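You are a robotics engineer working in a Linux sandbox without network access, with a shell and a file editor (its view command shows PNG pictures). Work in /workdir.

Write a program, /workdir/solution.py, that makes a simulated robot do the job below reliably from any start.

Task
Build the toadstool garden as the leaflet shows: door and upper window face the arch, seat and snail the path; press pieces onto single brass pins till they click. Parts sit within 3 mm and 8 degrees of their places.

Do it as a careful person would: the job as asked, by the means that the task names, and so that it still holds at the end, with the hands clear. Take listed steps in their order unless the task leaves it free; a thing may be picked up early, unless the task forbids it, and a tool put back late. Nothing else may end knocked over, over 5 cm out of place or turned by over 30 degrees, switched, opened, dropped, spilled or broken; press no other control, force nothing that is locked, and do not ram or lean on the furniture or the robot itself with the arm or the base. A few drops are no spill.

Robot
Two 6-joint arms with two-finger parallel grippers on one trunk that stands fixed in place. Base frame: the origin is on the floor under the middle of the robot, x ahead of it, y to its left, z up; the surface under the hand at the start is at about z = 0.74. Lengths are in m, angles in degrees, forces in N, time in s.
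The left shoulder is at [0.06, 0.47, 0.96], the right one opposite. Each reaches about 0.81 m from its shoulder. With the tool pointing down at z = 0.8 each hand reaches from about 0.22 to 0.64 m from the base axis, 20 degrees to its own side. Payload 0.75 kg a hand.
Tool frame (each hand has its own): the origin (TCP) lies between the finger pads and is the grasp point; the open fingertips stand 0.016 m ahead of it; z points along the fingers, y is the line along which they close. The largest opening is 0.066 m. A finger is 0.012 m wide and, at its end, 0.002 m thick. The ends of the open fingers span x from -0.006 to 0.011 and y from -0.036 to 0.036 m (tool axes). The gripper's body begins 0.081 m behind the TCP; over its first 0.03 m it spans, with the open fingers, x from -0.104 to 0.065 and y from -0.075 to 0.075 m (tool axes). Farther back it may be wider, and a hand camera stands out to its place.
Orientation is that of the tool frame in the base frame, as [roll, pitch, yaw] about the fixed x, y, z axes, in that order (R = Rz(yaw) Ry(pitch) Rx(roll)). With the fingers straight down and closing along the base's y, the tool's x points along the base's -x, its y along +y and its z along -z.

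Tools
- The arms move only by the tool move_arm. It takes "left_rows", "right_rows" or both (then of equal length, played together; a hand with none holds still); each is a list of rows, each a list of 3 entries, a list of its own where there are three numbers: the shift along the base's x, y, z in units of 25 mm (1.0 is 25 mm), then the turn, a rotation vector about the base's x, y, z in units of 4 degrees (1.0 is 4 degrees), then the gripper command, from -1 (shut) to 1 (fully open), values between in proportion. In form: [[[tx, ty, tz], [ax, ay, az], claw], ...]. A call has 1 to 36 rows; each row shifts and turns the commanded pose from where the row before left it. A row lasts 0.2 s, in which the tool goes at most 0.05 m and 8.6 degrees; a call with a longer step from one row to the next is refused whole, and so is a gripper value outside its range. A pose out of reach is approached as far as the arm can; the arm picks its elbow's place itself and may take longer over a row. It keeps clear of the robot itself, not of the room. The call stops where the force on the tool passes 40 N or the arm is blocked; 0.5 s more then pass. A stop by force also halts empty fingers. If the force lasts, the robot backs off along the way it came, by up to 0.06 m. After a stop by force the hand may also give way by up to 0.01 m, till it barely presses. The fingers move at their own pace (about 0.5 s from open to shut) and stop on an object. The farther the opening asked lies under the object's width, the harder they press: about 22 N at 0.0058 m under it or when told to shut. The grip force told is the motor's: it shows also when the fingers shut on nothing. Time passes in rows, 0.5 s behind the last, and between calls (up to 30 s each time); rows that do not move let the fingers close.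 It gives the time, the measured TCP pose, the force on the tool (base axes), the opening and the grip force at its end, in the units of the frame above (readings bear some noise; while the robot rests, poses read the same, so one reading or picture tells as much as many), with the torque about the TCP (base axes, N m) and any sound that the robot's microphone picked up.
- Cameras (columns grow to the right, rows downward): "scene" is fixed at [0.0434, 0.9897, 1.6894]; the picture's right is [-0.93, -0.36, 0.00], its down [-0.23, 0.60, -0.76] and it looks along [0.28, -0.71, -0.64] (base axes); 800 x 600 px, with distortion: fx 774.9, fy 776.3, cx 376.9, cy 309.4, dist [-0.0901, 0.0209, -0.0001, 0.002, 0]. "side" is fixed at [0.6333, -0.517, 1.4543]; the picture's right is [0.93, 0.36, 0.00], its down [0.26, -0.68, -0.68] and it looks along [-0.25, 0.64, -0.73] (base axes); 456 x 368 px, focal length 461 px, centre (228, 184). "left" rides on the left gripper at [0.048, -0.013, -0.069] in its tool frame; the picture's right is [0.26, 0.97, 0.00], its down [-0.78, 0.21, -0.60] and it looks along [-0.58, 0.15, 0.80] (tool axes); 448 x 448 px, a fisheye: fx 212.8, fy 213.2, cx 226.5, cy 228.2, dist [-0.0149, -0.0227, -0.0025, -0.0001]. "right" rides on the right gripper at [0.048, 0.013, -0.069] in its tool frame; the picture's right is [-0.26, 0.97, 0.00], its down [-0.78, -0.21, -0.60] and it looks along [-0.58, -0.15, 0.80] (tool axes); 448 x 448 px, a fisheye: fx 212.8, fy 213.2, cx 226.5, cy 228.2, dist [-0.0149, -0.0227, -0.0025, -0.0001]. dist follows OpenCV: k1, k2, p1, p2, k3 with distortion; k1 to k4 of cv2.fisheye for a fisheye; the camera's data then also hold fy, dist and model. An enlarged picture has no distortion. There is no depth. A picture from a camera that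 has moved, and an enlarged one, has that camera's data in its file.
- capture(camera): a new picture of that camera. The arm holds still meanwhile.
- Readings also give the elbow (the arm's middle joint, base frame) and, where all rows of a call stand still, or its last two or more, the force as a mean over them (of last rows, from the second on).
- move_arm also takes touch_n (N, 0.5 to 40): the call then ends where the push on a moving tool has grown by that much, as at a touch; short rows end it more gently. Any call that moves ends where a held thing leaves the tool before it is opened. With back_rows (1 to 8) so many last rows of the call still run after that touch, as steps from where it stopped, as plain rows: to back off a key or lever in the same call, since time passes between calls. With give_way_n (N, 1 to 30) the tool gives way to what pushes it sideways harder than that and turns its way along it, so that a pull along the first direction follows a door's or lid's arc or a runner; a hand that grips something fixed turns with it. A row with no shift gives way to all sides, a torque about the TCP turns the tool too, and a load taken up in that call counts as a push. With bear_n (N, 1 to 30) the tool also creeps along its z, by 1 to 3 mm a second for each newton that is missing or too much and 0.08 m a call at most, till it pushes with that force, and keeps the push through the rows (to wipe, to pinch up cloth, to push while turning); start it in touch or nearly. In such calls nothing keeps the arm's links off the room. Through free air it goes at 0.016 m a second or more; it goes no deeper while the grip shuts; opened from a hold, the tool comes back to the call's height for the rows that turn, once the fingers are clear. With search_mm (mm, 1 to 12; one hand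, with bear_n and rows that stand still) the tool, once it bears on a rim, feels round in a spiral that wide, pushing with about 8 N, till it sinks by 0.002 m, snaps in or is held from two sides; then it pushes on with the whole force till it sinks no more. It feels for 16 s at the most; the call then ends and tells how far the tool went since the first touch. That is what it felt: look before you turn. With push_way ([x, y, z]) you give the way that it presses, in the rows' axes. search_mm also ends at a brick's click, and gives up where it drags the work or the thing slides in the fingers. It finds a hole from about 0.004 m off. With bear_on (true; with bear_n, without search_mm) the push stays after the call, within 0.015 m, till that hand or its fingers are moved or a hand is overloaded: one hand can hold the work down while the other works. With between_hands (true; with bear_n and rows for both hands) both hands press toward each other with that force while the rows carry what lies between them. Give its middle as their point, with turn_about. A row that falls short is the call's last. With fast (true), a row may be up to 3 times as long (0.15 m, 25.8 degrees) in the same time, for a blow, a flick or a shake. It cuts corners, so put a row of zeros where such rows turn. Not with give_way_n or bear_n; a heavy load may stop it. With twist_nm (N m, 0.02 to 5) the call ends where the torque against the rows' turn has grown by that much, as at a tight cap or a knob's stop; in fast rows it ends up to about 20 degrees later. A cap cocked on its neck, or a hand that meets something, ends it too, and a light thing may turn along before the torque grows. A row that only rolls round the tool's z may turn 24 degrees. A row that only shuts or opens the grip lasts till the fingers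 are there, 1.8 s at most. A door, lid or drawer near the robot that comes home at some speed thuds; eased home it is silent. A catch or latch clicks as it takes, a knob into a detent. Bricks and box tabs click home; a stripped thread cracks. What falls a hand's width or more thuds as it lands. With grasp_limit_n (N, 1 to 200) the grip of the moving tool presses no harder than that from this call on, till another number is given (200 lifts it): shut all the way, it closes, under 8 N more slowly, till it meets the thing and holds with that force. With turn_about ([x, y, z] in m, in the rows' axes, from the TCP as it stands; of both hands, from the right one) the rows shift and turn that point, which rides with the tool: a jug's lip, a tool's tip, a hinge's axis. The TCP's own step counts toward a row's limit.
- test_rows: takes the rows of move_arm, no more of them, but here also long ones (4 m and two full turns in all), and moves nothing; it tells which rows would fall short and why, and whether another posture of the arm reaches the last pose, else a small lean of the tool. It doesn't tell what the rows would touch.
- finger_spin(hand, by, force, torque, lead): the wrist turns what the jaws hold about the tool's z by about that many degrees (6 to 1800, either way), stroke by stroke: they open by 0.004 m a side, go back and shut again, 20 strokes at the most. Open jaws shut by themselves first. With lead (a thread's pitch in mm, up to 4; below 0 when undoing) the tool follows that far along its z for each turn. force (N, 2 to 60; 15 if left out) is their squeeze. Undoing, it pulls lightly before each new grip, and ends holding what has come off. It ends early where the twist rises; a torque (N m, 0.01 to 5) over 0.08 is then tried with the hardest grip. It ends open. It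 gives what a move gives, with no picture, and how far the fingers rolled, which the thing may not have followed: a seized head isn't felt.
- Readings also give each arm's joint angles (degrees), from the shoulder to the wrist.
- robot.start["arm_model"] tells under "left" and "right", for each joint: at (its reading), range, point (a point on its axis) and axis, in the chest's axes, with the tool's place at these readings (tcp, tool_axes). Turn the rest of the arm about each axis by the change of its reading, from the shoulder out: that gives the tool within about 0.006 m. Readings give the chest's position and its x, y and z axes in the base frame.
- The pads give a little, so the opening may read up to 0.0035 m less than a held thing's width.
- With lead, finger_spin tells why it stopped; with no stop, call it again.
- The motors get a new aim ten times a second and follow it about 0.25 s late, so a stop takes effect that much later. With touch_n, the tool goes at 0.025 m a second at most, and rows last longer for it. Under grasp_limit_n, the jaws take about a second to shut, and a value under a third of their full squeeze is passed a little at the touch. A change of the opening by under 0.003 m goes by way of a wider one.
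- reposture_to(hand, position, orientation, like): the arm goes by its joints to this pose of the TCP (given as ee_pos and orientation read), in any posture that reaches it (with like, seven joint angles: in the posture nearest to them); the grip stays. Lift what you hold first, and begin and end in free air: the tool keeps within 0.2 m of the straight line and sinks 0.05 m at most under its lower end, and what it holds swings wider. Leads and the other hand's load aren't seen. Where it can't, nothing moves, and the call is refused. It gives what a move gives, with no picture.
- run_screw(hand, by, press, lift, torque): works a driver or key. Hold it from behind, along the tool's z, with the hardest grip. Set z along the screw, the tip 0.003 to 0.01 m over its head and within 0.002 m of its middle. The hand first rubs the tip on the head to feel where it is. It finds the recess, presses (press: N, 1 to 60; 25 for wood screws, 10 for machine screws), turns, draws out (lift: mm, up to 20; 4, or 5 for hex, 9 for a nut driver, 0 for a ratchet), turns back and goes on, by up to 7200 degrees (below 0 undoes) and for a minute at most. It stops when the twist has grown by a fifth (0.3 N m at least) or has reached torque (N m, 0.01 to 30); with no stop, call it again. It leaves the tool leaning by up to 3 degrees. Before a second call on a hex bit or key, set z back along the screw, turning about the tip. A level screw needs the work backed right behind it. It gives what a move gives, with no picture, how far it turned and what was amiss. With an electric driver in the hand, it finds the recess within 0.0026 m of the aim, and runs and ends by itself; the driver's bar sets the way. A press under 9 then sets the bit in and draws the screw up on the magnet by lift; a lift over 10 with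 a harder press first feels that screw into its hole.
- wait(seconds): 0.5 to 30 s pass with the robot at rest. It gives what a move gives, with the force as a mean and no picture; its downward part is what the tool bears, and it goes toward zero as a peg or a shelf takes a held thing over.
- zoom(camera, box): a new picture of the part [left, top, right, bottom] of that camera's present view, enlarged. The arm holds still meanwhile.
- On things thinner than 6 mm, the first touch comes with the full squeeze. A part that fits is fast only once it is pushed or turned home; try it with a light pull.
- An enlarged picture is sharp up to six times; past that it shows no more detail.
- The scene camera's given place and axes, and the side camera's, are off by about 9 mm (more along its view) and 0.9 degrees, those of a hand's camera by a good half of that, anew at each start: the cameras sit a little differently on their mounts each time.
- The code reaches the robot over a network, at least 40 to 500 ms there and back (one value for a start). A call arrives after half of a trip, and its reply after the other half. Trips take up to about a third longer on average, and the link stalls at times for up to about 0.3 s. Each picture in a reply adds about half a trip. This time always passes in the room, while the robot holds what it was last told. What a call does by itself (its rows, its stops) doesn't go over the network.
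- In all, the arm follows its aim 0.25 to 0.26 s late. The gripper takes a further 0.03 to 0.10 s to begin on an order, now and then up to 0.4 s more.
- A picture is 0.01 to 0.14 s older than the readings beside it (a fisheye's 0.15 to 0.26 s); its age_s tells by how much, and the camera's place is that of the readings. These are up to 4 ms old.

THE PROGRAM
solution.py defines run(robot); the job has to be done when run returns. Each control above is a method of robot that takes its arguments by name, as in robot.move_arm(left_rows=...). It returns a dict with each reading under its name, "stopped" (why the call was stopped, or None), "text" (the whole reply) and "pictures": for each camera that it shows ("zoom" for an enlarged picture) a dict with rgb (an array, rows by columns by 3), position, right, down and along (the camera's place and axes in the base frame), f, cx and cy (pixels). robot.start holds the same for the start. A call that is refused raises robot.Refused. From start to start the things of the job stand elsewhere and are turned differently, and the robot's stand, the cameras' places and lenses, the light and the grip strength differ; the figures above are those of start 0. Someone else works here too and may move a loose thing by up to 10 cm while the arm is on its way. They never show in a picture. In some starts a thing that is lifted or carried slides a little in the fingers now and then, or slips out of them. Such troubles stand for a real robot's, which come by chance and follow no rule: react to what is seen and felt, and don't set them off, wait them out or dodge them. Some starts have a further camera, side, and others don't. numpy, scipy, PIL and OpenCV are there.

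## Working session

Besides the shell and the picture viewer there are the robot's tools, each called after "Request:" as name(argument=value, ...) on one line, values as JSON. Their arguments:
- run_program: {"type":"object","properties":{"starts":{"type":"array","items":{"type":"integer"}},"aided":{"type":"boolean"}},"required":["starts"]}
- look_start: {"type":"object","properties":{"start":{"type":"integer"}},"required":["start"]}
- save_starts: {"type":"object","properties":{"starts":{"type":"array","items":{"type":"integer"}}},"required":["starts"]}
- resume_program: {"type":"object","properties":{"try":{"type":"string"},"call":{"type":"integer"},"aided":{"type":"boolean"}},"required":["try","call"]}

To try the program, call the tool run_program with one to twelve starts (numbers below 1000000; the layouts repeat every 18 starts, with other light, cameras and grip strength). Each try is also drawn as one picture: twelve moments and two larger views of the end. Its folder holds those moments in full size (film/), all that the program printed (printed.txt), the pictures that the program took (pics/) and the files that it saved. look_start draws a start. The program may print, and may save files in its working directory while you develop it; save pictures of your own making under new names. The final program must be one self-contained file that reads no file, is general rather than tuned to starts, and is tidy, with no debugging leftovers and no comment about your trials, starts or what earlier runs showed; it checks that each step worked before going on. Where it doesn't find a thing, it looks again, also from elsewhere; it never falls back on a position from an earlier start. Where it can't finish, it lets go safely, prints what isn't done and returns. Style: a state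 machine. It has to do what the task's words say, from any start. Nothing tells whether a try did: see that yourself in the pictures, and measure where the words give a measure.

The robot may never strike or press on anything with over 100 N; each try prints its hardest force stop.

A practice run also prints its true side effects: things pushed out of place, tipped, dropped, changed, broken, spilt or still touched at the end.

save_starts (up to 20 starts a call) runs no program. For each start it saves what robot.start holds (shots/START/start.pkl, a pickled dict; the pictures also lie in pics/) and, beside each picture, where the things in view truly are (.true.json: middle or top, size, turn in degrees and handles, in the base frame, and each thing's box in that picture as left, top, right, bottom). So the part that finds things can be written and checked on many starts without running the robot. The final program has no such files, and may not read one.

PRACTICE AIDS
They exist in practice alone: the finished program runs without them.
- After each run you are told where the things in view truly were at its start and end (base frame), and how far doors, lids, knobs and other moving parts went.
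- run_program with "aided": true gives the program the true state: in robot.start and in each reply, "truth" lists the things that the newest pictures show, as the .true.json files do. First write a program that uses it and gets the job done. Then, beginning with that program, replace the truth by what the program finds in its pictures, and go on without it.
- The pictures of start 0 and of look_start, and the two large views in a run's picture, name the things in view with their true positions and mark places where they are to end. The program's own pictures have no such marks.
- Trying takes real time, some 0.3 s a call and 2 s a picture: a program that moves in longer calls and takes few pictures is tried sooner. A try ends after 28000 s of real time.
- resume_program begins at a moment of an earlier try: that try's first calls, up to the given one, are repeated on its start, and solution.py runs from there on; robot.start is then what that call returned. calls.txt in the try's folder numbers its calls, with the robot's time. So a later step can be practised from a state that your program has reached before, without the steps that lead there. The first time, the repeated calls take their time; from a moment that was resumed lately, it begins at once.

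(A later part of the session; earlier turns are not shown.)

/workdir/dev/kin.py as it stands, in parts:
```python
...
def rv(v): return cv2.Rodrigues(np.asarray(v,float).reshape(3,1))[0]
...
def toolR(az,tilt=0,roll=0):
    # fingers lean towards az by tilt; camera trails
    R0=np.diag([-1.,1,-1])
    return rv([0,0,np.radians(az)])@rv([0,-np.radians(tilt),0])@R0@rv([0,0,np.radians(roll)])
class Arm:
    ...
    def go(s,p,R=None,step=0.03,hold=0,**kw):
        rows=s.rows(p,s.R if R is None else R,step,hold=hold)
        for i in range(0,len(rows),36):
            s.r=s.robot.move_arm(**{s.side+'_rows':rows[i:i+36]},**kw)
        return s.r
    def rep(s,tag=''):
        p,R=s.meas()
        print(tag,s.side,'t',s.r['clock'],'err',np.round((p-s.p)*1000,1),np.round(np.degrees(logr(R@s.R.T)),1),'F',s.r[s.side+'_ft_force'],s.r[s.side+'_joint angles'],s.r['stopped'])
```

```bash
cd /workdir; cat runs/003*/printed.txt; ls runs/003*/pics
```

```text
/workdir/runs/003_start0 2 3.13.15 (main, Aug  5 2026, 12:25:43) [GCC 15.3.0] ['Refused', 'start']
 right t 2.2 err [0.3 1.3 3.3] [ 0.8  0.  -0.1] F [3.1, 3.1, 2.7] [32.4, -24.9, 0.0, 115.7, 0.1, 89.8, 32.2] None
1.2105209827423096 clock: 2.2
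left_ee_pos: [0.3215, 0.1472, 1.0027]
left_orientation: [179.0, -0.8, 179.8]
left_ft_force: [-0.8, 1.2, 0.5]
left_ft_torque: [-0.09, 0.0, -0.09]
left_opening: 0.0659
left_grip_force: 0.2
left_joint angles: [51.0, 12.3, 0.0, 85.0, 0.0, 84.0, 50.7]
left_elbow: [0.137, 0.3752, 1.2398]
right_ee_pos: [0.2503, -0.3487, 1.0533]
right_orientation: [-179.8, -0.6, -179.9]
right_ft_force: [3.1, 3.1, 2.7]
right_ft_torque: [0.03, -0.11, -0.1]
right_opening: 0.0659
right_grip_force: 0.0
right_joint angles: [32.4, -24.9, 0.0, 115.7, 0.1, 89.8, 32.2]
right_elbow: [-0.001, -0.5091, 1.2569]
right joints allow a turn about the tool's z of: [140.0, -200.0]
chest position: [-0.0001, 0.0, 0.9599]
chest axes: [[1.0, 0.0, 0.0], [0.0, 1.0, 0.0], [0.0, 0.0, 1.0]] []
 left t 4.3 err [-2.8  0.1  3.6] [-0.4  0.6  0.1] F [0.6, -0.4, 2.3] [46.4, 19.2, 0.0, 91.8, -1.2, 54.3, 7.2] None
zero left t 5.1 err [-2.6 -0.1  3.2] [-0.5  0.5  0.1] F [-0.5, -0.5, 3.1] [46.4, 19.2, 0.0, 91.8, -1.2, 54.2, 7.1] None
zero left t 6.9 err [-2.7  0.4  2.7] [-0.4  0.6  0.1] F [-0.5, -0.2, 2.8] [46.4, 19.2, 0.0, 91.9, -1.2, 54.2, 7.1] None
[1, 0, 0] left t 7.7 err [-3.3  1.1  1.5] [-0.3  0.7  0. ] F [-1.8, 1.0, 1.7] [46.3, 19.4, 0.0, 91.9, -1.2, 54.2, 6.9] None
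[1, 0, 0] left t 8.6 err [-4.7  1.6 -1.2] [-0.1  0.9  0. ] F [-4.4, 4.3, -0.7] [46.2, 19.7, 0.0, 91.9, -1.1, 54.2, 6.8] None
[1, 0, 0] left t 9.4 err [-4.8  1.4 -1.1] [-0.1  0.9 -0.1] F [-3.0, 2.2, -0.2] [46.1, 19.8, 0.0, 91.6, -1.0, 54.2, 6.5] None
[1, 0, 0] left t 10.2 err [-4.9  1.5 -0.1] [-0.3  0.7 -0.1] F [-5.6, 5.2, -0.6] [45.9, 19.9, 0.0, 91.4, -0.9, 54.2, 6.3] None
[1, 0, 0] left t 11.1 err [-5.1  1.1 -0.2] [-0.3  0.8 -0.1] F [-5.8, 5.2, -0.9] [45.9, 20.1, 0.0, 91.1, -0.9, 54.3, 6.2] None
[1, 0, 0] left t 11.9 err [-5.   1.2 -0.3] [-0.3  0.8 -0.1] F [-6.1, 5.2, -0.8] [45.7, 20.3, 0.0, 90.8, -0.9, 54.4, 6.1] None
[1, 0, 0] left t 12.7 err [-4.2  1.5 -1. ] [-0.3  0.9 -0.1] F [-5.9, 4.9, 0.1] [45.4, 20.6, 0.0, 90.4, -0.8, 54.5, 5.8] None
[1, 0, 0] left t 13.5 err [-4.8  1.2 -1.4] [-0.3  0.9 -0.1] F [-5.8, 5.0, -0.5] [45.4, 20.8, 0.0, 90.3, -0.7, 54.5, 5.7] None
[-1, 0, 0] left t 14.4 err [-3.   1.6 -1.4] [-0.3  0.9 -0.1] F [-2.1, 2.3, -0.3] [45.3, 20.8, 0.0, 90.2, -0.7, 54.6, 5.6] None
[-1, 0, 0] left t 15.2 err [-1.5  1.6 -1.4] [-0.3  0.9 -0.1] F [0.8, -2.5, 0.8] [45.3, 20.8, 0.0, 90.2, -0.7, 54.6, 5.6] None
[-1, 0, 0] left t 16.0 err [-0.   1.6 -1.6] [-0.3  0.9 -0.1] F [3.4, -2.6, 0.9] [45.3, 20.8, 0.0, 90.3, -0.7, 54.5, 5.6] None
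[-1, 0, 0] left t 16.8 err [ 0.4  2.7 -3.5] [-0.1  1.  -0.1] F [4.1, -4.0, 0.5] [45.3, 20.8, 0.0, 90.7, -0.7, 54.3, 5.6] None
[-1, 0, 0] left t 17.6 err [ 0.8  3.  -4.9] [-0.   1.2 -0. ] F [4.6, -4.5, 0.1] [45.4, 20.8, 0.0, 90.9, -0.7, 54.2, 5.8] None
[-1, 0, 0] left t 18.5 err [ 0.8  2.9 -6.3] [ 0.   1.3 -0. ] F [5.5, -4.5, 0.0] [45.5, 20.7, 0.0, 91.2, -0.8, 54.1, 5.9] None
[-1, 0, 0] left t 19.3 err [ 0.6  3.4 -7.4] [0.2 1.4 0. ] F [6.1, -5.8, -1.2] [45.7, 20.7, 0.0, 91.4, -0.8, 54.1, 6.1] None
[-1, 0, 0] left t 20.1 err [ 0.8  3.4 -7.6] [0.2 1.4 0. ] F [6.3, -6.6, -0.3] [45.8, 20.5, 0.0, 91.8, -0.9, 53.9, 6.2] None
[0, 1, 0] left t 20.9 err [ 0.5  2.1 -6.9] [0.2 1.3 0. ] F [7.3, -5.6, -0.3] [45.8, 20.3, 0.0, 91.9, -0.9, 53.9, 6.2] None
[0, 1, 0] left t 21.8 err [-0.5  1.5 -6.9] [ 0.3  1.4 -0.1] F [7.0, -6.2, -1.5] [45.8, 20.1, 0.0, 92.2, -0.9, 53.9, 6.2] None
[0, 1, 0] left t 22.6 err [-1.   0.5 -7. ] [ 0.2  1.3 -0.1] F [6.1, -5.5, -1.3] [45.8, 20.0, 0.0, 92.5, -0.9, 53.7, 6.2] None
[0, 1, 0] left t 23.4 err [-1.7  0.  -7.3] [ 0.2  1.3 -0.1] F [5.2, -7.1, -0.6] [45.8, 19.8, 0.0, 92.9, -0.9, 53.5, 6.2] None
[0, 1, 0] left t 24.2 err [-2.4 -0.8 -6.7] [ 0.2  1.3 -0.1] F [5.0, -5.0, -0.8] [45.8, 19.6, 0.0, 93.1, -0.9, 53.5, 6.2] None
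[0, 1, 0] left t 25.1 err [-2.5 -0.1 -6.3] [ 0.2  1.3 -0.1] F [4.5, -6.4, -0.7] [45.6, 19.3, 0.0, 93.4, -0.8, 53.5, 6.0] None
[0, 1, 0] left t 25.9 err [-2.2 -0.3 -7.1] [ 0.3  1.4 -0.1] F [5.4, -6.7, -0.2] [45.4, 19.2, 0.0, 93.7, -0.8, 53.3, 5.8] None
[0, 1, 0] left t 26.7 err [-1.8  0.  -7.7] [ 0.3  1.4 -0.1] F [5.7, -6.8, -1.2] [45.2, 19.1, 0.0, 94.0, -0.7, 53.1, 5.6] None
[0, 0, -1] left t 27.5 err [-2.   0.3 -6.9] [ 0.3  1.4 -0.1] F [5.0, -6.0, -0.9] [45.2, 19.1, 0.0, 94.2, -0.7, 53.0, 5.6] None
[0, 0, -1] left t 28.4 err [-2.3  0.6 -6.3] [ 0.2  1.3 -0.1] F [5.6, -5.7, -0.4] [45.2, 19.1, 0.0, 94.4, -0.7, 52.7, 5.6] None
[0, 0, -1] left t 29.2 err [-2.   0.4 -4.7] [ 0.1  1.2 -0.1] F [3.9, -4.9, -0.6] [45.2, 19.1, 0.0, 94.4, -0.7, 52.5, 5.6] None
[0, 0, -1] left t 30.0 err [-2.2  0.6 -4.7] [-0.   1.2 -0. ] F [4.1, -5.5, -0.7] [45.2, 19.1, 0.0, 94.7, -0.7, 52.1, 5.6] None
[0, 0, -1] left t 30.8 err [-1.9  0.3 -3.1] [-0.1  1.  -0. ] F [2.6, -3.3, 0.0] [45.2, 19.0, 0.0, 94.8, -0.7, 52.0, 5.6] None
[0, 0, -1] left t 31.6 err [-1.8  0.6 -2.6] [-0.2  1.  -0. ] F [3.9, -4.5, 1.2] [45.2, 19.0, 0.0, 95.0, -0.7, 51.6, 5.6] None
[0, 0, -1] left t 32.5 err [-1.6  0.4 -1.2] [-0.3  0.9 -0. ] F [3.0, -3.4, 1.2] [45.2, 19.0, 0.0, 95.1, -0.7, 51.4, 5.6] None
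[0, 0, -1] left t 33.3 err [-1.3  0.2  0.2] [-0.3  0.8 -0. ] F [1.8, -2.5, 1.3] [45.2, 19.0, 0.0, 95.1, -0.7, 51.3, 5.6] None
[0, 0, 1] left t 34.1 err [-1.4  0.4 -1.4] [-0.3  0.8 -0. ] F [3.1, -2.6, -0.4] [45.2, 19.0, 0.0, 95.1, -0.7, 51.3, 5.5] None
[0, 0, 1] left t 35.0 err [-1.5  0.6 -3. ] [-0.3  0.9 -0. ] F [2.4, -2.4, 0.0] [45.2, 19.0, 0.0, 95.1, -0.7, 51.3, 5.5] None
[0, 0, 1] left t 35.8 err [-2.2  1.1 -4.7] [-0.1  1.  -0. ] F [2.1, -3.2, -0.8] [45.2, 19.0, 0.0, 95.2, -0.7, 51.6, 5.5] None
[0, 0, 1] left t 36.6 err [-3.   2.2 -6.4] [0.1 1.2 0. ] F [-0.5, -1.2, -1.5] [45.2, 19.0, 0.0, 95.2, -0.7, 51.9, 5.5] None
[0, 0, 1] left t 37.4 err [-3.2  2.5 -7.8] [0.2 1.4 0. ] F [0.3, -0.7, -2.2] [45.1, 19.0, 0.0, 95.1, -0.7, 52.0, 5.5] None
[0, 0, 1] left t 38.2 err [-4.1  3.  -9. ] [0.4 1.6 0. ] F [-0.6, 0.1, -3.1] [45.1, 19.0, 0.0, 95.1, -0.7, 52.5, 5.5] None
[0, 0, 1] left t 39.1 err [ -4.2   3.1 -10.1] [0.5 1.7 0. ] F [-0.8, -0.5, -4.5] [45.1, 19.0, 0.0, 95.0, -0.7, 52.7, 5.5] None
[0, 0, 1] left t 40.0 err [ -4.4   3.2 -11. ] [0.6 1.7 0. ] F [-0.1, 0.0, -4.0] [45.1, 19.0, 0.0, 94.9, -0.7, 52.9, 5.5] None
37.43551206588745
{'stopped': None, 'text': 'left hand would fall short: row 1 (row 1: the arm is stretched; short by 0.101 m and 0.0 degrees; no clear posture reaches the last pose from here)', 'left hand would fall short': 'row 1 (row 1: the arm is stretched; short by 0.101 m and 0.0 degrees; no clear posture reaches the last pose from here)', 'pictures': {}}
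{'stopped': None, 'text': 'clock: 41.7\nleft_ee_pos: [0.396, 0.1352, 0.9094]\nleft_orientation: [-179.3, 13.4, 140.2]\nleft_ft_force: [0.7, -0.2, -3.7]\nleft_mean force: [0.43, -0.6, -3.85]\nleft_ft_torque: [-0.09, -0.07, 0.04]\nleft_opening: 0.0659\nleft_grip_force: 0.1\nleft_joint angles: [45.1, 18.9, 0.0, 94.8, -0.7, 52.9, 5.5]\nleft_elbow: [0.168, 0.3611, 1.2238]\nright_ee_pos: [0.2486, -0.3507, 1.0519]\nright_orientation: [-179.7, -0.8, -179.9]\nright_ft_force: [0.3, 1.6, 0.1]\nright_mean force: [0.74, 1.19, 0.14]\nright_ft_torque: [-0.04, -0.04, -0.03]\nright_opening: 0.0659\nright_grip_force: 0.0\nright_joint angles: [32.2, -25.2, 0.0, 116.2, 0.2, 89.9, 32.0]\nright_elbow: [-0.0032, -0.5088, 1.2572]\nchest position: [-0.0001, 0.0, 0.9599]\nchest axes: [[1.0, 0.0, 0.0], [0.0, 1.0, 0.0], [0.0, 0.0, 1.0]]', 'clock': 41.7, 'left_ee_pos': [0.396, 0.1352, 0.9094], 'left_orientation': [-179.3, 13.4, 140.2], 'left_ft_force': [0.7, -0.2, -3.7], 'left_mean force': [0.43, -0.6, -3.85], 'left_ft_torque': [-0.09, -0.07, 0.04], 'left_opening': 0.0659, 'left_grip_force': 0.1, 'left_joint angles': [45.1, 18.9, 0.0, 94.8, -0.7, 52.9, 5.5], 'left_elbow': [0.168, 0.3611, 1.2238], 'right_ee_pos': [0.2486, -0.3507, 1.0519], 'right_orientation': [-179.7, -0.8, -179.9], 'right_ft_force': [0.3, 1.6, 0.1], 'right_mean force': [0.74, 1.19, 0.14], 'right_ft_torque': [-0.04, -0.04, -0.03], 'right_opening': 0.0659, 'right_grip_force': 0.0, 'right_joint angles': [32.2, -25.2, 0.0, 116.2, 0.2, 89.9, 32.0], 'right_elbow': [-0.0032, -0.5088, 1.2572], 'chest position': [-0.0001, 0.0, 0.9599], 'chest axes': [[1.0, 0.0, 0.0], [0.0, 1.0, 0.0], [0.0, 0.0, 1.0]], 'pictures': {}}
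44.37435007095337
000_left.json
000_left.png
000_right.json
000_right.png
000_scene.json
000_scene.png
000_side.json
000_side.png
054_left.json
054_left.png
055_scene.json
055_scene.png
```

```bash
cd /workdir; df -h . | tail -1; cat >> dev/kin.py <<'E'
def proj(c,P):
    X=(np.array(P,float)-c['position'])@np.array([c['right'],c['down'],c['along']]).T
    if c.get('model')=='fisheye':
        r=np.hypot(X[...,0],X[...,1])+1e-12; th=np.arctan2(r,X[...,2]); k=c['dist']; t2=th*th
        g=th*(1+t2*(k[0]+t2*(k[1]+t2*(k[2]+t2*k[3]))))/r; x=X[...,0]*g; y=X[...,1]*g
    else:
        x=X[...,0]/X[...,2]; y=X[...,1]/X[...,2]
        if c.get('model')=='radial':
            k1,k2,p1,p2,k3=c['dist']; r2=x*x+y*y; g=1+k1*r2+k2*r2*r2
            x,y=x*g+2*p1*x*y+p2*(r2+2*x*x), y*g+p1*(r2+2*y*y)+2*p2*x*y
    return np.stack([c['cx']+c['f']*x,c['cy']+c.get('fy',c['f'])*y],-1)
E
cat dev/kin.py > solution.py; cat >> solution.py <<'E'
import os, time, sys, pickle
def run(robot):
    t0=time.time(); print('T0',t0)
    T=robot.start['truth']; T=T['things'] if isinstance(T,dict) else T
    b=np.array([t for t in T if t['name']=='garden base'][0]['centre'])
    L=Arm(robot,'left'); Rr=Arm(robot,'right')
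    A,B=(L,Rr) if b[1]>0 else (Rr,L)
    sg=1 if A is L else -1
    log=[]
    B.go([0.22,-0.38*sg,1.05]); A.go([0.22,0.38*sg,1.05])
    def zoom(cam,u,w,tag):
        h,W=robot.start['pictures'][cam]['rgb'].shape[:2]
        box=[max(0,int(u[0]-w)),max(0,int(u[1]-w*h/W)),min(W,int(u[0]+w)),min(h,int(u[1]+w*h/W))]
        try: r=robot.zoom(camera=cam,box=box)
        except robot.Refused as e: print(e); return
        log.append((tag,cam,{k:v for k,v in A.r.items() if k!='pictures'},A.p.copy(),A.R.copy(),r['pictures']['zoom']))
    for cam in ('scene','side'):
        c=robot.start['pictures'][cam]
        w=0.15*c['f']/np.linalg.norm(b-c['position'])
        zoom(cam,proj(c,b),w,'base')
        zoom(cam,proj(c,[0.76,b[1]-0.03,0.8]),w*1.2,'leaf')
    rng=np.random.default_rng(0)
    sh=np.array([0.06,0.47*sg,0.96])
    def snap(tag): zoom(A.side,(226,215),95,tag)
    n=0
    while n<26:
        p=b+[rng.uniform(-.09,.05),rng.uniform(-.08,.08),rng.uniform(.075,.15)]
        az=-40*sg+rng.uniform(-35,35); tilt=rng.uniform(0,35); roll=rng.uniform(-80,80) if n%2 else rng.uniform(-10,10)
        R=toolR(az,tilt,roll)
        if np.linalg.norm(p-0.2*R[:,2]-sh)>0.585: continue
        cam=p+R@[0.048,0,-0.069]; al=R@[-.58,0.15*sg,.8]
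        hit=cam+al*(0.758-cam[2])/al[2]
        if np.linalg.norm(hit[:2]-b[:2])>0.08: continue
        n+=1
        A.go(p,R,hold=1); A.rep(); snap('pose')
    A.go(b+[-0.09,0.05*sg,0.07],toolR(-35*sg,20),hold=1); snap('fine')
    for d in ([1,0,0],[-1,0,0],[0,1,0],[0,-1,0],[0,0,-1],[0,0,1]):
        for k in range(3):
            A.go(A.p+np.array(d)*0.005); snap('fine')
    for cl in (1,0.3,-0.5,-1):
        A.claw=cl; A.go(A.p,hold=3); snap('claw'); zoom(A.side,(226,228),45,'clawz')
        r=robot.capture(camera=A.side); log.append(('clawf',A.side,{k:v for k,v in A.r.items() if k!='pictures'},A.p,A.R,r['pictures'][A.side]))
    pickle.dump((robot.start,log),open('log.pkl','wb'))
    print('T1',time.time()-t0)
E
```

```text
/dev/vda        252G  1.5G   80G   2% /
```

Request:
run_program(starts=[0,10], aided=true)

```text
start 0: the program ran to its end; ended at 96 s after 112 calls; force stops 0; side effects: none; picture: runs/004_start0/film.png
truly, at the start (base frame, m): garden base middle [0.483, 0.11, 0.753], turned -89.0 degrees; picket fence middle [0.615, 0.215, 0.755], turned -56.0 degrees; picket fence middle [0.584, -0.132, 0.755], turned 158.0 degrees; picket fence middle [0.453, -0.077, 0.755], turned 178.0 degrees; picket fence middle [0.448, -0.121, 0.755], turned -8.0 degrees; rose arch middle [0.514, -0.063, 0.768], turned -60.0 degrees; blue garden seat middle [0.572, -0.052, 0.755], turned 84.0 degrees; orange snail middle [0.338, 0.153, 0.756], turned 91.0 degrees; battery tea light middle [0.309, 0.095, 0.757], turned -41.0 degrees; lower cottage storey middle [0.397, 0.291, 0.763], turned 96.0 degrees; upper cottage storey middle [0.486, 0.342, 0.767], turned -116.0 degrees; red cottage roof middle [0.608, 0.333, 0.771], turned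 93.0 degrees; stone well middle [0.646, -0.138, 0.75], turned -21.0 degrees; tiny yellow toadstool middle [0.359, 0.001, 0.758], turned -83.0 degrees; tiny purple toadstool middle [0.3, -0.093, 0.758], turned -153.0 degrees; tiny orange toadstool middle [0.309, 0.033, 0.758], turned 163.0 degrees
truly, at the end (base frame, m): garden base middle [0.483, 0.11, 0.753], turned -89.0 degrees; picket fence middle [0.615, 0.215, 0.755], turned -56.0 degrees; picket fence middle [0.584, -0.132, 0.755], turned 158.0 degrees; picket fence middle [0.453, -0.077, 0.755], turned 178.0 degrees; picket fence middle [0.448, -0.121, 0.755], turned -8.0 degrees; rose arch middle [0.514, -0.063, 0.768], turned -60.0 degrees; blue garden seat middle [0.572, -0.052, 0.755], turned 84.0 degrees; orange snail middle [0.338, 0.153, 0.756], turned 91.0 degrees; battery tea light middle [0.309, 0.095, 0.757], turned -41.0 degrees; lower cottage storey middle [0.397, 0.291, 0.763], turned 96.0 degrees; upper cottage storey middle [0.486, 0.342, 0.767], turned -116.0 degrees; red cottage roof middle [0.608, 0.333, 0.771], turned 93.0 degrees; stone well middle [0.646, -0.138, 0.75], turned -21.0 degrees; tiny yellow toadstool middle [0.359, 0.001, 0.758], turned -83.0 degrees; tiny purple toadstool middle [0.3, -0.093, 0.758], turned -153.0 degrees; tiny orange toadstool middle [0.309, 0.033, 0.758], turned 163.0 degrees
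6.4, -0.5, 62.5, 24.4] None
 left t 27.2 err [ -0.3   6.1 -12.9] [1.1 0.6 0.2] F [4.7, -5.7, -1.7] [53.5, 32.9, 0.0, 78.1, -8.5, 54.4, 80.8] None
 left t 29.9 err [-4.   4.6 -6.2] [ 0.1  1.3 -0. ] F [5.5, -6.5, -3.2] [48.1, 27.0, 0.0, 97.8, -11.3, 41.7, 27.5] None
 left t 32.2 err [-5.   4.2 -0.2] [ 0.  -0.  -0.4] F [-7.3, 5.7, 0.4] [42.0, 32.0, 0.0, 81.7, 7.5, 53.7, 50.6] None
 left t 34.1 err [-1.3  6.  -3.6] [0.  0.9 0.6] F [-3.9, 4.7, -2.1] [50.2, 32.1, 0.0, 79.2, -7.8, 60.2, 47.4] None
 left t 35.9 err [-1.2  4.3 -1.4] [-0.5  1.   0.2] F [3.8, -2.1, -0.2] [32.3, 29.4, 0.0, 93.0, 18.1, 44.0, 0.6] None
 left t 37.7 err [-0.2  3.4 -5.2] [-0.2  1.8  0.8] F [6.5, -5.7, -1.9] [41.5, 21.4, 0.0, 95.6, 2.7, 54.0, -1.7] None
 left t 39.7 err [-5.2  2.8 -0.1] [-0.2  2.   0. ] F [-6.9, 5.1, 0.6] [36.5, 29.9, 0.0, 85.4, 7.0, 57.0, -40.8] None
 left t 41.7 err [-2.   5.9 -1.6] [-0.2  1.3 -0.1] F [-6.0, 6.5, 0.9] [42.3, 36.8, 0.0, 77.5, 2.4, 58.8, -4.6] None
 left t 43.1 err [-4.5  3.2 -8.2] [ 0.3  1.9 -0. ] F [6.3, -5.8, -3.9] [41.1, 28.4, 0.0, 98.7, 9.6, 41.1, -8.1] None
 left t 44.5 err [ -2.6   6.1 -11. ] [0.  2.2 0.7] F [-0.9, 1.1, -2.0] [41.1, 27.3, 0.0, 88.9, 1.9, 60.7, -7.2] None
 left t 47.1 err [-1.6  1.8  4.2] [-0.1  1.9 -0. ] F [0.5, -0.9, 3.1] [35.9, 28.5, 0.0, 94.5, 6.1, 51.1, -66.9] None
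 left t 50.5 err [-2.8  7.3 -2.3] [-0.3  0.5  0.3] F [-8.2, 7.5, 0.6] [41.9, 42.0, 0.0, 67.7, -0.9, 66.7, 25.5] None
 left t 52.7 err [-1.3  5.4 -9.2] [1.  0.4 0. ] F [5.7, -7.5, -2.1] [53.7, 32.2, 0.0, 86.6, -19.9, 45.8, 86.3] None
 left t 55.9 err [-4.7  4.9  0.9] [-0.3  1.6  0.3] F [-4.6, 4.6, 0.8] [43.5, 29.7, 0.0, 88.7, 2.1, 56.4, -10.6] None
 left t 57.3 err [-4.9  6.5 -9.9] [0.5 2.5 0.4] F [0.4, -0.5, -4.1] [40.9, 28.4, 0.0, 85.3, -0.9, 64.2, -13.8] None
 left t 58.8 err [-0.5  5.9 -5.3] [0.2 1.7 0.2] F [6.3, -4.9, -1.5] [42.9, 25.9, 0.0, 89.6, 2.1, 58.6, -5.0] None
 left t 60.4 err [-5.1  5.8 -5.2] [-0.2  2.5  0.8] F [-3.4, 2.0, -3.1] [34.8, 25.8, 0.0, 87.3, 1.2, 62.1, -26.6] None
 left t 61.8 err [-2.5  6.3  1.2] [-0.4  1.5  0.1] F [-2.1, 3.4, 1.4] [38.3, 27.0, 0.0, 87.3, 3.2, 62.5, -15.5] None
 left t 63.6 err [-0.7  5.   4.9] [-0.4  1.5  1. ] F [1.7, -0.1, 3.4] [40.8, 29.5, 0.0, 92.6, 0.6, 52.2, -36.7] None
 left t 65.6 err [-4.7  5.3 -1.5] [-0.4  1.2 -0.4] F [-7.7, 6.2, -0.3] [40.8, 40.6, 0.0, 69.1, 1.2, 69.4, -9.2] None
 left t 67.2 err [-3.   4.2 -8.5] [0.3 2.1 0.2] F [7.9, -5.3, -1.7] [34.3, 26.6, 0.0, 93.8, 12.9, 49.2, -8.5] None
T1 229.12593913078308

start 10: the program ran to its end; ended at 103 s after 112 calls; force stops 0; side effects: none; picture: runs/004_start10/film.png
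truly, at the start (base frame, m): garden base middle [0.482, -0.088, 0.753], turned -90.0 degrees; picket fence middle [0.509, -0.318, 0.755], turned -105.0 degrees; picket fence middle [0.423, -0.258, 0.755], turned 13.0 degrees; picket fence middle [0.32, -0.272, 0.755], turned -53.0 degrees; picket fence middle [0.605, -0.162, 0.755], turned 128.0 degrees; rose arch middle [0.546, -0.304, 0.768], turned -91.0 degrees; blue garden seat middle [0.594, -0.345, 0.755], turned 129.0 degrees; orange snail middle [0.292, -0.003, 0.756], turned 14.0 degrees; battery tea light middle [0.326, -0.069, 0.757], turned 159.0 degrees; lower cottage storey middle [0.389, 0.119, 0.763], turned -83.0 degrees; upper cottage storey middle [0.482, 0.116, 0.767], turned -98.0 degrees; red cottage roof middle [0.587, 0.139, 0.771], turned -88.0 degrees; stone well middle [0.276, 0.054, 0.75], turned 3.0 degrees; tiny yellow toadstool middle [0.274, -0.141, 0.758], turned 120.0 degrees; tiny purple toadstool middle [0.291, -0.198, 0.758], turned 33.0 degrees; tiny orange toadstool middle [0.326, -0.336, 0.758], turned 174.0 degrees
truly, at the end (base frame, m): garden base middle [0.482, -0.088, 0.753], turned -90.0 degrees; picket fence middle [0.509, -0.318, 0.755], turned -105.0 degrees; picket fence middle [0.423, -0.258, 0.755], turned 13.0 degrees; picket fence middle [0.32, -0.272, 0.755], turned -53.0 degrees; picket fence middle [0.605, -0.162, 0.755], turned 128.0 degrees; rose arch middle [0.546, -0.304, 0.768], turned -91.0 degrees; blue garden seat middle [0.594, -0.345, 0.755], turned 129.0 degrees; orange snail middle [0.292, -0.003, 0.756], turned 14.0 degrees; battery tea light middle [0.326, -0.069, 0.757], turned 159.0 degrees; lower cottage storey middle [0.389, 0.119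, 0.763], turned -83.0 degrees; upper cottage storey middle [0.482, 0.116, 0.767], turned -98.0 degrees; red cottage roof middle [0.587, 0.139, 0.771], turned -88.0 degrees; stone well middle [0.276, 0.054, 0.75], turned 3.0 degrees; tiny yellow toadstool middle [0.274, -0.141, 0.758], turned 120.0 degrees; tiny purple toadstool middle [0.291, -0.198, 0.758], turned 33.0 degrees; tiny orange toadstool middle [0.326, -0.336, 0.758], turned 174.0 degrees
 -4.5] [-1.2  0.  -0.1] F [-6.8, -7.6, 0.2] [45.9, 36.0, 0.0, 75.4, -7.2, 50.5, 95.5] None
 right t 27.1 err [-1.8 -0.6 -7.6] [0.3 1.5 0.3] F [6.1, 5.5, -2.8] [37.1, 20.1, 0.0, 107.2, 15.6, 34.7, -36.3] None
 right t 29.4 err [ 1.2 -4.2 -6.9] [-0.6  2.   0.3] F [5.8, 5.6, -3.0] [46.9, 18.7, 0.0, 109.2, -24.9, 31.5, -27.4] None
 right t 32.4 err [-5.  -2.1 -2.2] [-0.2  0.6  0.9] F [-6.1, -6.3, 1.7] [45.3, 38.5, 0.0, 74.6, -1.9, 59.9, 10.9] None
 right t 33.9 err [ -1.8  -4.3 -11.4] [-0.7  1.1  0.3] F [6.6, 7.7, -3.7] [52.4, 38.3, 0.0, 81.0, -10.1, 50.1, 20.5] None
 right t 35.4 err [-4.5 -1.3 -2.4] [-0.1  0.4  0.3] F [-7.9, -7.6, -0.2] [50.8, 40.5, 0.0, 63.9, -1.1, 71.3, 19.0] None
 right t 38.1 err [ 0.9 -5.  -2.8] [-0.7 -0.2  0.1] F [-1.8, -3.7, 0.5] [52.1, 50.3, 0.0, 55.3, -5.7, 67.8, 72.9] None
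 right t 41.6 err [ -5.7  -3.  -16.4] [-0.8  2.3 -0.1] F [2.1, 2.2, -3.3] [42.3, 46.1, 0.0, 62.8, 2.1, 69.4, -21.2] None
 right t 44.9 err [  0.1  -4.5 -12.3] [-1.1  0.4  0.2] F [9.3, 8.2, -2.7] [49.4, 39.5, 0.0, 73.9, -2.4, 62.0, 60.2] None
 right t 47.4 err [ -1.2  -7.  -17.2] [-1.3  1.5 -0.7] F [0.9, 0.4, -4.1] [50.3, 36.7, 0.0, 73.1, -2.4, 65.3, 19.0] None
 right t 49.5 err [-1.9 -5.1 -3. ] [-0.5 -0.3  0.2] F [-6.3, -8.1, 1.6] [50.3, 43.6, 0.0, 68.3, -1.4, 61.8, 48.8] None
 right t 51.5 err [-3.7 -0.7 -3.3] [-0.   0.3 -0.1] F [-9.6, -8.9, 0.4] [44.5, 46.9, 0.0, 57.5, 0.0, 74.3, 13.8] None
 right t 53.4 err [-3.3  1.1 -9.3] [-0.6  0.5  0.6] F [6.5, 6.3, -2.4] [43.0, 23.7, 0.0, 93.4, 6.2, 51.2, 25.4] None
 right t 55.1 err [-0.7 -5.5 -1.5] [-0.   0.4 -0.6] F [-7.3, -7.1, 1.9] [46.2, 35.9, 0.0, 79.7, 0.2, 64.2, 21.7] None
 right t 57.5 err [ 0.1 -4.3 -8. ] [ 0.   1.3 -0.5] F [5.7, 6.3, -3.9] [50.0, 28.1, 0.0, 99.1, -18.5, 40.7, 4.8] None
 right t 59.4 err [-2.2 -0.4 -7.1] [-0.   1.   0.4] F [5.0, 6.0, -2.0] [41.8, 21.3, 0.0, 102.6, 2.6, 38.8, -2.8] None
 right t 61.7 err [-6.  -0.8 -2.1] [-0.5  0.   0.6] F [-8.3, -6.1, 0.7] [41.9, 37.5, 0.0, 77.1, 6.7, 51.8, 30.3] None
 right t 63.3 err [-3.5 -2.9 -1.9] [-0.3 -0.1  0.4] F [-7.7, -9.2, 0.6] [50.9, 45.0, 0.0, 65.6, -6.3, 62.4, 46.3] None
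 right t 67.2 err [ -6.3  -1.9 -14.1] [-1.1  2.7  0. ] F [0.0, 0.4, -3.2] [45.1, 43.5, 0.0, 69.0, 1.2, 66.8, -57.4] None
 right t 69.1 err [ -2.9   0.  -10.4] [-0.4  2.1  0.5] F [8.2, 5.0, -2.6] [35.8, 39.0, 0.0, 74.8, 3.0, 66.0, -46.2] None
 right t 71.5 err [  0.3  -2.1 -10. ] [-0.4  1.1  0.3] F [6.6, 7.1, -2.1] [47.2, 31.6, 0.0, 86.7, 5.7, 51.9, 3.1] None
T1 228.33072638511658
```

```bash
cd /workdir; ls runs; grep -h "^T" runs/00[45]*/printed.txt
```

```text
002_start4
003_start0
004_start0
004_start10
T0 1798006492.0527663
T1 229.12593913078308
T0 1798006493.468984
T1 228.33072638511658
```

```bash
cd /workdir
python - <<'E'
import pickle, cv2, numpy as np
st,log=pickle.load(open('runs/004_start0/log.pkl','rb'))
print([l[0] for l in log])
ims=[l[5]['rgb'][:,:,::-1] for l in log if l[1]=='left']
sel=[0,1,2,3,26,-1,-2,-3,-10,-11,-12,-5]
s=[ims[i] for i in sel]
cv2.imwrite('dev/v.png',np.vstack([np.hstack(s[i*4:i*4+4]) for i in range(3)]))
print({k:v for k,v in log[5][5].items() if k!='rgb'})
E
```

```text
['base', 'leaf', 'base', 'leaf', 'pose', 'pose', 'pose', 'pose', 'pose', 'pose', 'pose', 'pose', 'pose', 'pose', 'pose', 'pose', 'pose', 'pose', 'pose', 'pose', 'pose', 'pose', 'pose', 'pose', 'pose', 'pose', 'pose', 'pose', 'pose', 'pose', 'fine', 'fine', 'fine', 'fine', 'fine', 'fine', 'fine', 'fine', 'fine', 'fine', 'fine', 'fine', 'fine', 'fine', 'fine', 'fine', 'fine', 'fine', 'fine', 'claw', 'clawz', 'clawf', 'claw', 'clawz', 'clawf', 'claw', 'clawz', 'clawf', 'claw', 'clawz', 'clawf']
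{'position': array([0.4561, 0.2458, 0.9161]), 'right': array([ 0.9108, -0.3   ,  0.2837]), 'down': array([-0.4109, -0.5918,  0.6935]), 'along': array([-0.0401, -0.7482, -0.6622]), 'f': 415.8, 'cx': 225.2, 'cy': 259.8, 'age_s': 0.248}
```

View /workdir/dev/v.png

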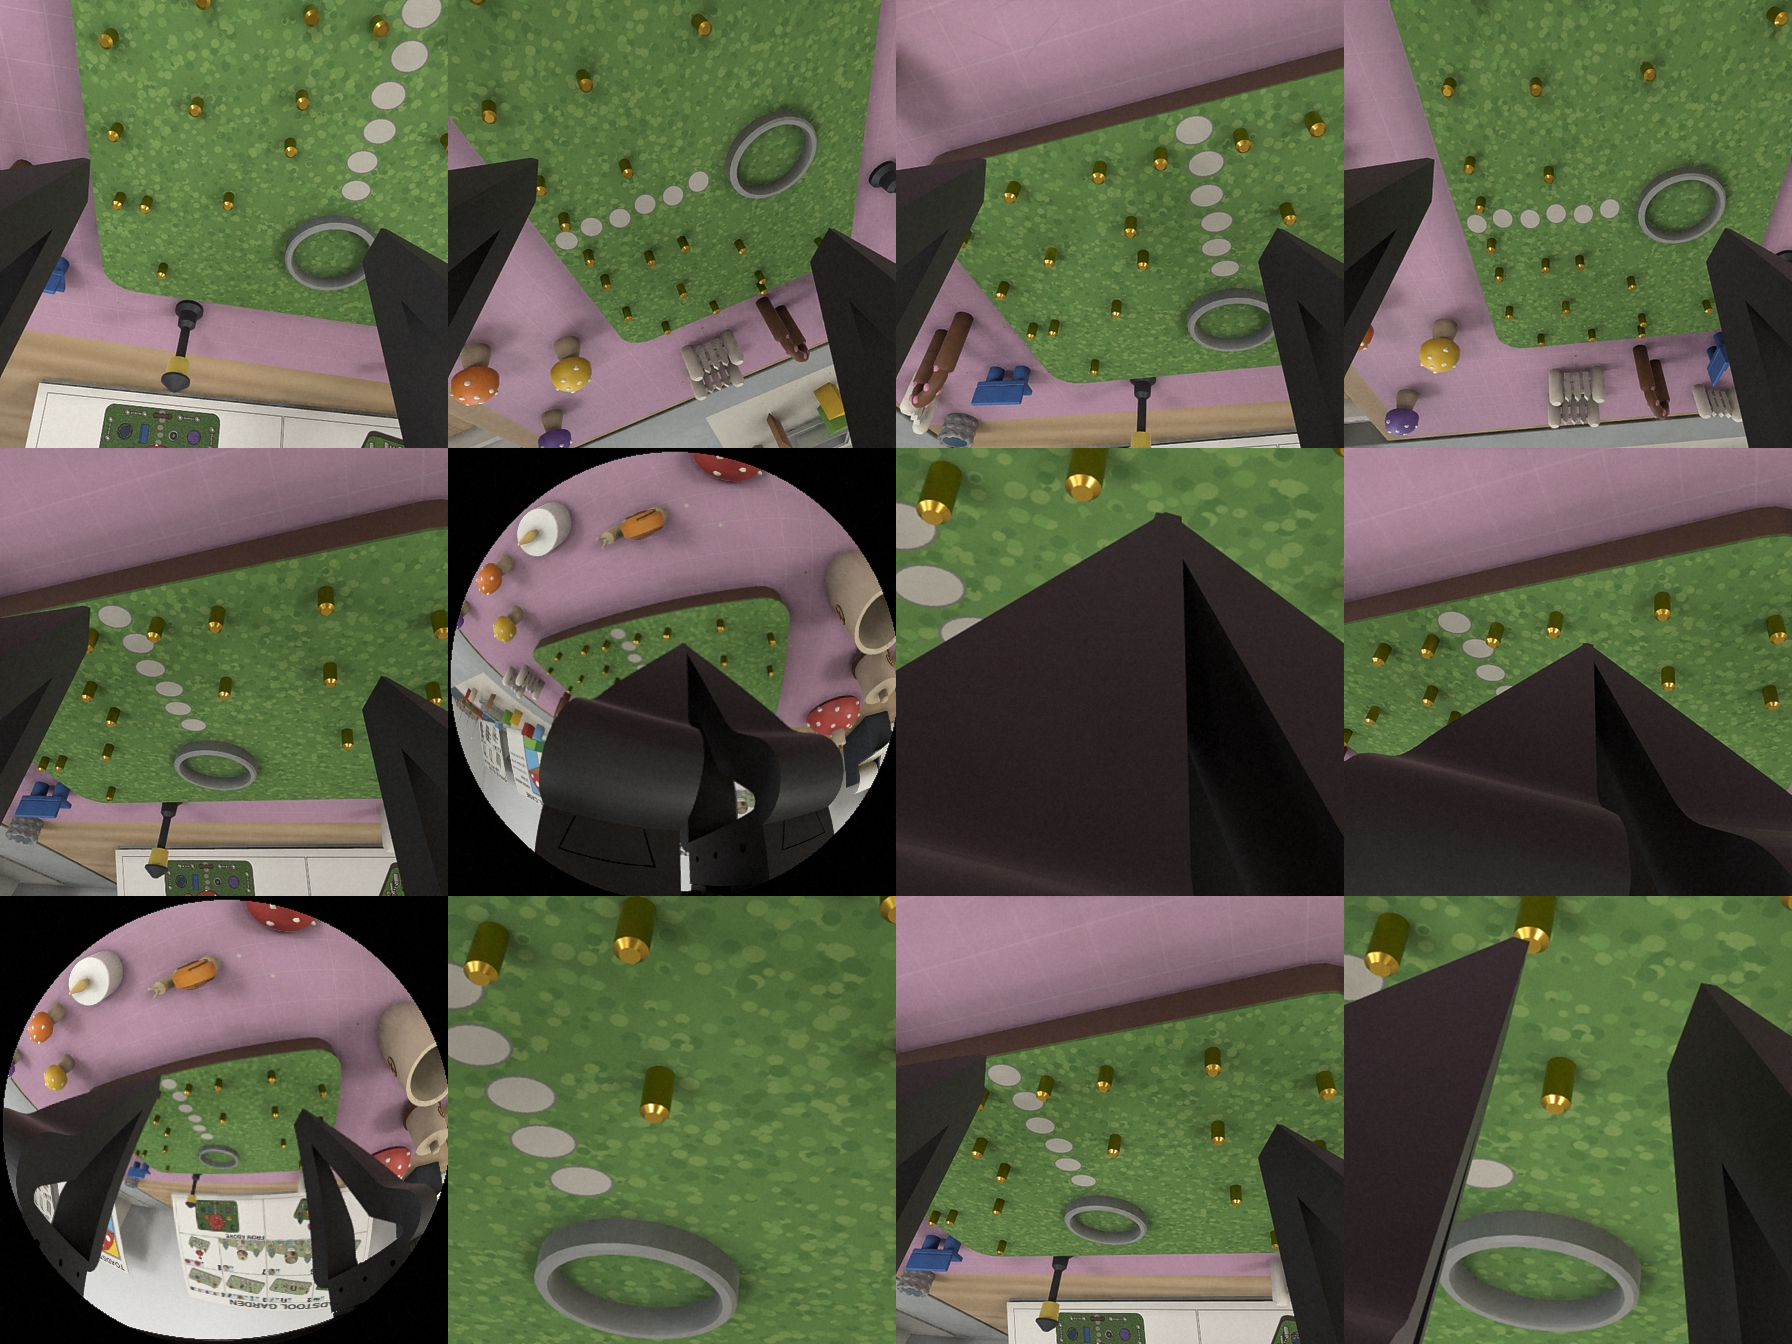

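```bash
cd /workdir; cat > dev/base0.py <<'E'
import sys; sys.path.insert(0,'dev')
from kin import *
import json, pickle
c=json.load(open('runs/002_start4/pics/014_zoom.json')) if False else dict(position=np.array([ 0.2046, -0.6459,  1.3985]), right=[ 0.9203, -0.3913,  0.], down=[-0.2422, -0.5697, -0.7853], along=[ 0.3073,  0.7227, -0.6191], f=2734.6, cx=442.7, cy=174.5)
px=dict(treeL=(321,439), yellow=(435,372), purple=(554,336), fL1=(549,414), fL2=(645,387), frL1=(648,316), frL2=(604,256), archL=(578,219), archR=(548,175), frR1=(523,141), frR2=(486,89), lamp=(504,265), seat1=(411,176), seat2=(460,163), well=(399,111), orange=(313,161), snail1=(257,111), snail2=(246,92), fR1=(330,73), fR2=(415,53), treeR=(158,149))
def back(u,z):
    d=np.array(c['along'])+np.array(c['right'])*(u[0]-c['cx'])/c['f']+np.array(c['down'])*(u[1]-c['cy'])/c['f']
    return c['position']+d*(z-c['position'][2])/d[2]
P={k:back(u,0.765)[:2] for k,u in px.items()}
ex=P['treeR']-P['treeL']; ex/=np.linalg.norm(ex); ey=np.array([-ex[1],ex[0]])
o=(P['treeR']+P['treeL'])/2-ey*0.058
for k,p in P.items(): print(k,np.round([(p-o)@ex*1000,(p-o)@ey*1000],1))
for u in [(400,257),(434,244),(472,238),(505,225),(542,219),(574,207)]:
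    p=back(u,0.756)[:2]; print(np.round([(p-o)@ex*1000,(p-o)@ey*1000],1))
p=back((304,264),0.764)[:2]; print(np.round([(p-o)@ex*1000,(p-o)@ey*1000],1))
print(o,ex)
E
python dev/base0.py; python - <<'E'
import pickle, cv2, numpy as np
ims=[]
for s in (0,10):
    st,log=pickle.load(open(f'runs/004_start{s}/log.pkl','rb'))
    ims+=[cv2.resize(l[5]['rgb'][:,:,::-1],(640,480)) for l in log[:4] if l[0]=='leaf']
cv2.imwrite('dev/v.png',np.vstack([np.hstack(ims[:2]),np.hstack(ims[2:])]))
E
```

```text
treeL [-85.9  58. ]
yellow [-70.3  10.2]
purple [-69.4 -35.2]
fL1 [-104.6  -17. ]
fL2 [-105.3  -52.7]
frL1 [-72.8 -70. ]
frL2 [-37.2 -70. ]
archL [-14.4 -70.4]
archR [ 13.6 -71.2]
frR1 [ 36.2 -71.2]
frR2 [ 72.2 -71.7]
lamp [-27.6 -34.8]
seat1 [ 33.1 -23.8]
seat2 [ 33.2 -43.8]
well [ 72.3 -35.1]
orange [56.   6.6]
snail1 [93.7 15.3]
snail2 [107.  15.]
fR1 [105.8 -19.6]
fR2 [105.2 -55.5]
treeR [85.9 58. ]
[ 1.1 -6.1]
[  3.1 -20.5]
[  0.8 -34.7]
[  2.9 -49. ]
[  0.7 -63.1]
[  2.5 -77. ]
[ 2.1 30.7]
[0.48396928 0.06431845] [-3.94025232e-04  9.99999922e-01]
```

View /workdir/dev/v.png

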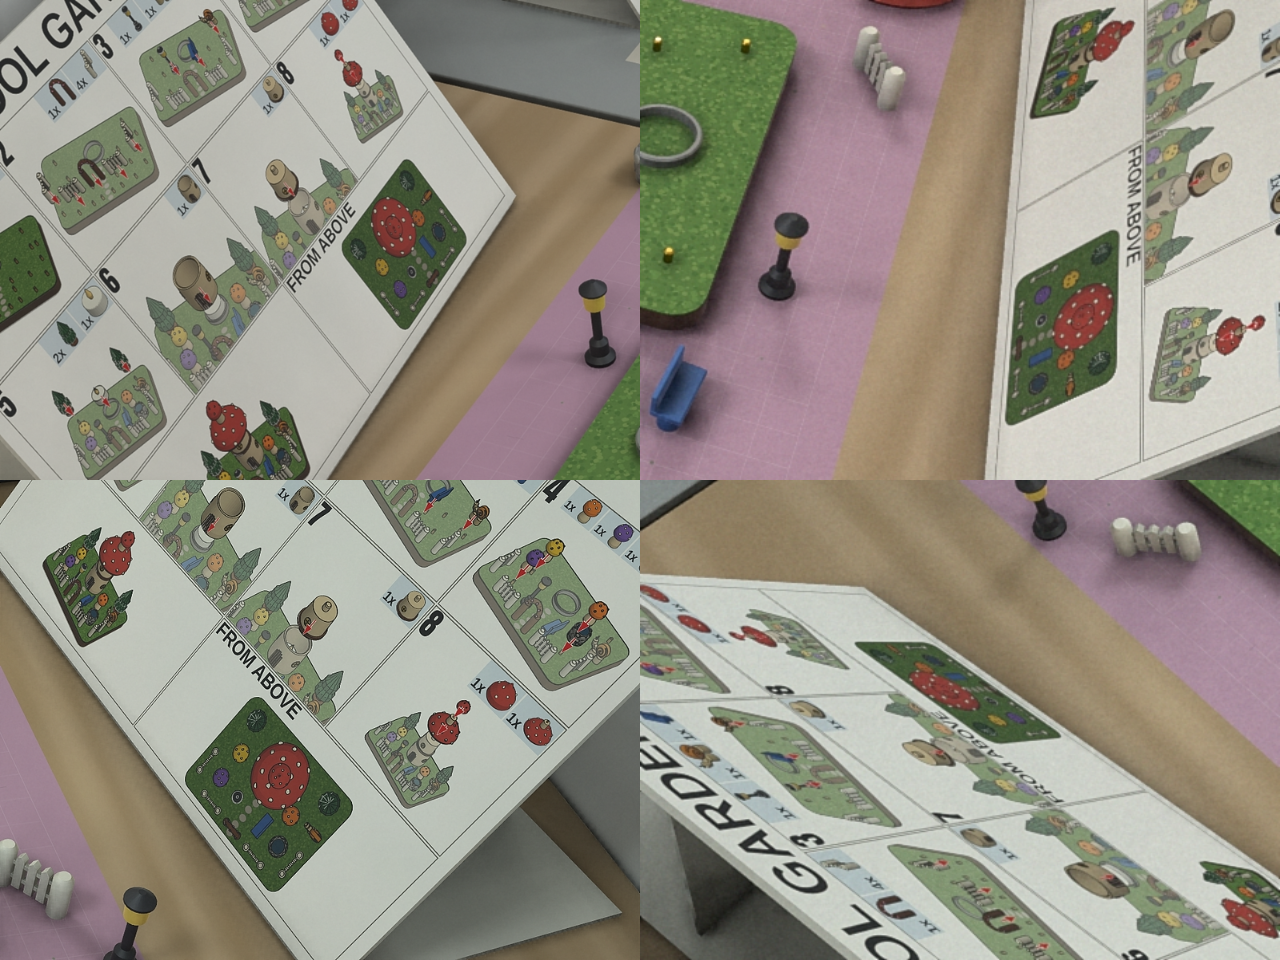

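```bash
cd /workdir; cat > dev/base1.py <<'E'
import sys; sys.path.insert(0,'dev')
from kin import *
import json, pickle
from scipy.optimize import least_squares
# SIFT + bundle: reference map from fixed camera, poses of hand pictures
PINS=np.array([(-86,58),(-70,10),(-69.5,-35),(-105,-17),(-105,-53),(-73,-70),(-37,-70),(-14,-70.5),(14,-70.5),(36,-71),(72,-71),(-27.5,-35),(33,-24),(33,-44),(72,-35),(56,6.5),(94,15),(107,15),(105.5,-19.5),(105.5,-55.5),(86,58)],float)
def T(R,p):
    M=np.eye(4); M[:3,:3]=R; M[:3,3]=p; return M
def campose(c):
    R=np.array([c['right'],c['down'],c['along']]).T; u,_,vt=np.linalg.svd(R)
    return T(u@vt,c['position'])
def Kof(c): return np.array([[c['f'],0,c['cx']],[0,c['f'],c['cy']],[0,0,1]])
S=0.25e-3
def rectify(c,Tbc,pad=0):
    M=np.linalg.inv(Tbc)
    A=np.array([[S,0,-0.12-pad],[0,-S,0.085+pad],[0,0,1]])
    H=Kof(c)@M[:3][:,[0,1,3]]@A
    return cv2.warpPerspective(c['rgb'],H,(int((0.24+2*pad)/S),int((0.17+2*pad)/S)),flags=cv2.WARP_INVERSE_MAP|cv2.INTER_CUBIC),H,A
if __name__=='__main__':
    out=[]
    for s in (0,10):
        st,log=pickle.load(open(f'runs/004_start{s}/log.pkl','rb'))
        t=st['truth']; t=t['things'] if isinstance(t,dict) else t
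        b=[x for x in t if x['name']=='garden base'][0]
        Twb=T(rv([0,0,np.radians(b['yaw'])]),b['centre'][:2]+[0.756])
        row=[]
        for l in (log[0],log[2],log[7]):
            row.append(rectify(l[5],np.linalg.inv(Twb)@campose(l[5]),0.02)[0][::2,::2,::-1])
        out.append(np.hstack(row))
    cv2.imwrite('dev/v.png',np.vstack(out))
E
python dev/base1.py
```

```text
(no output)
```

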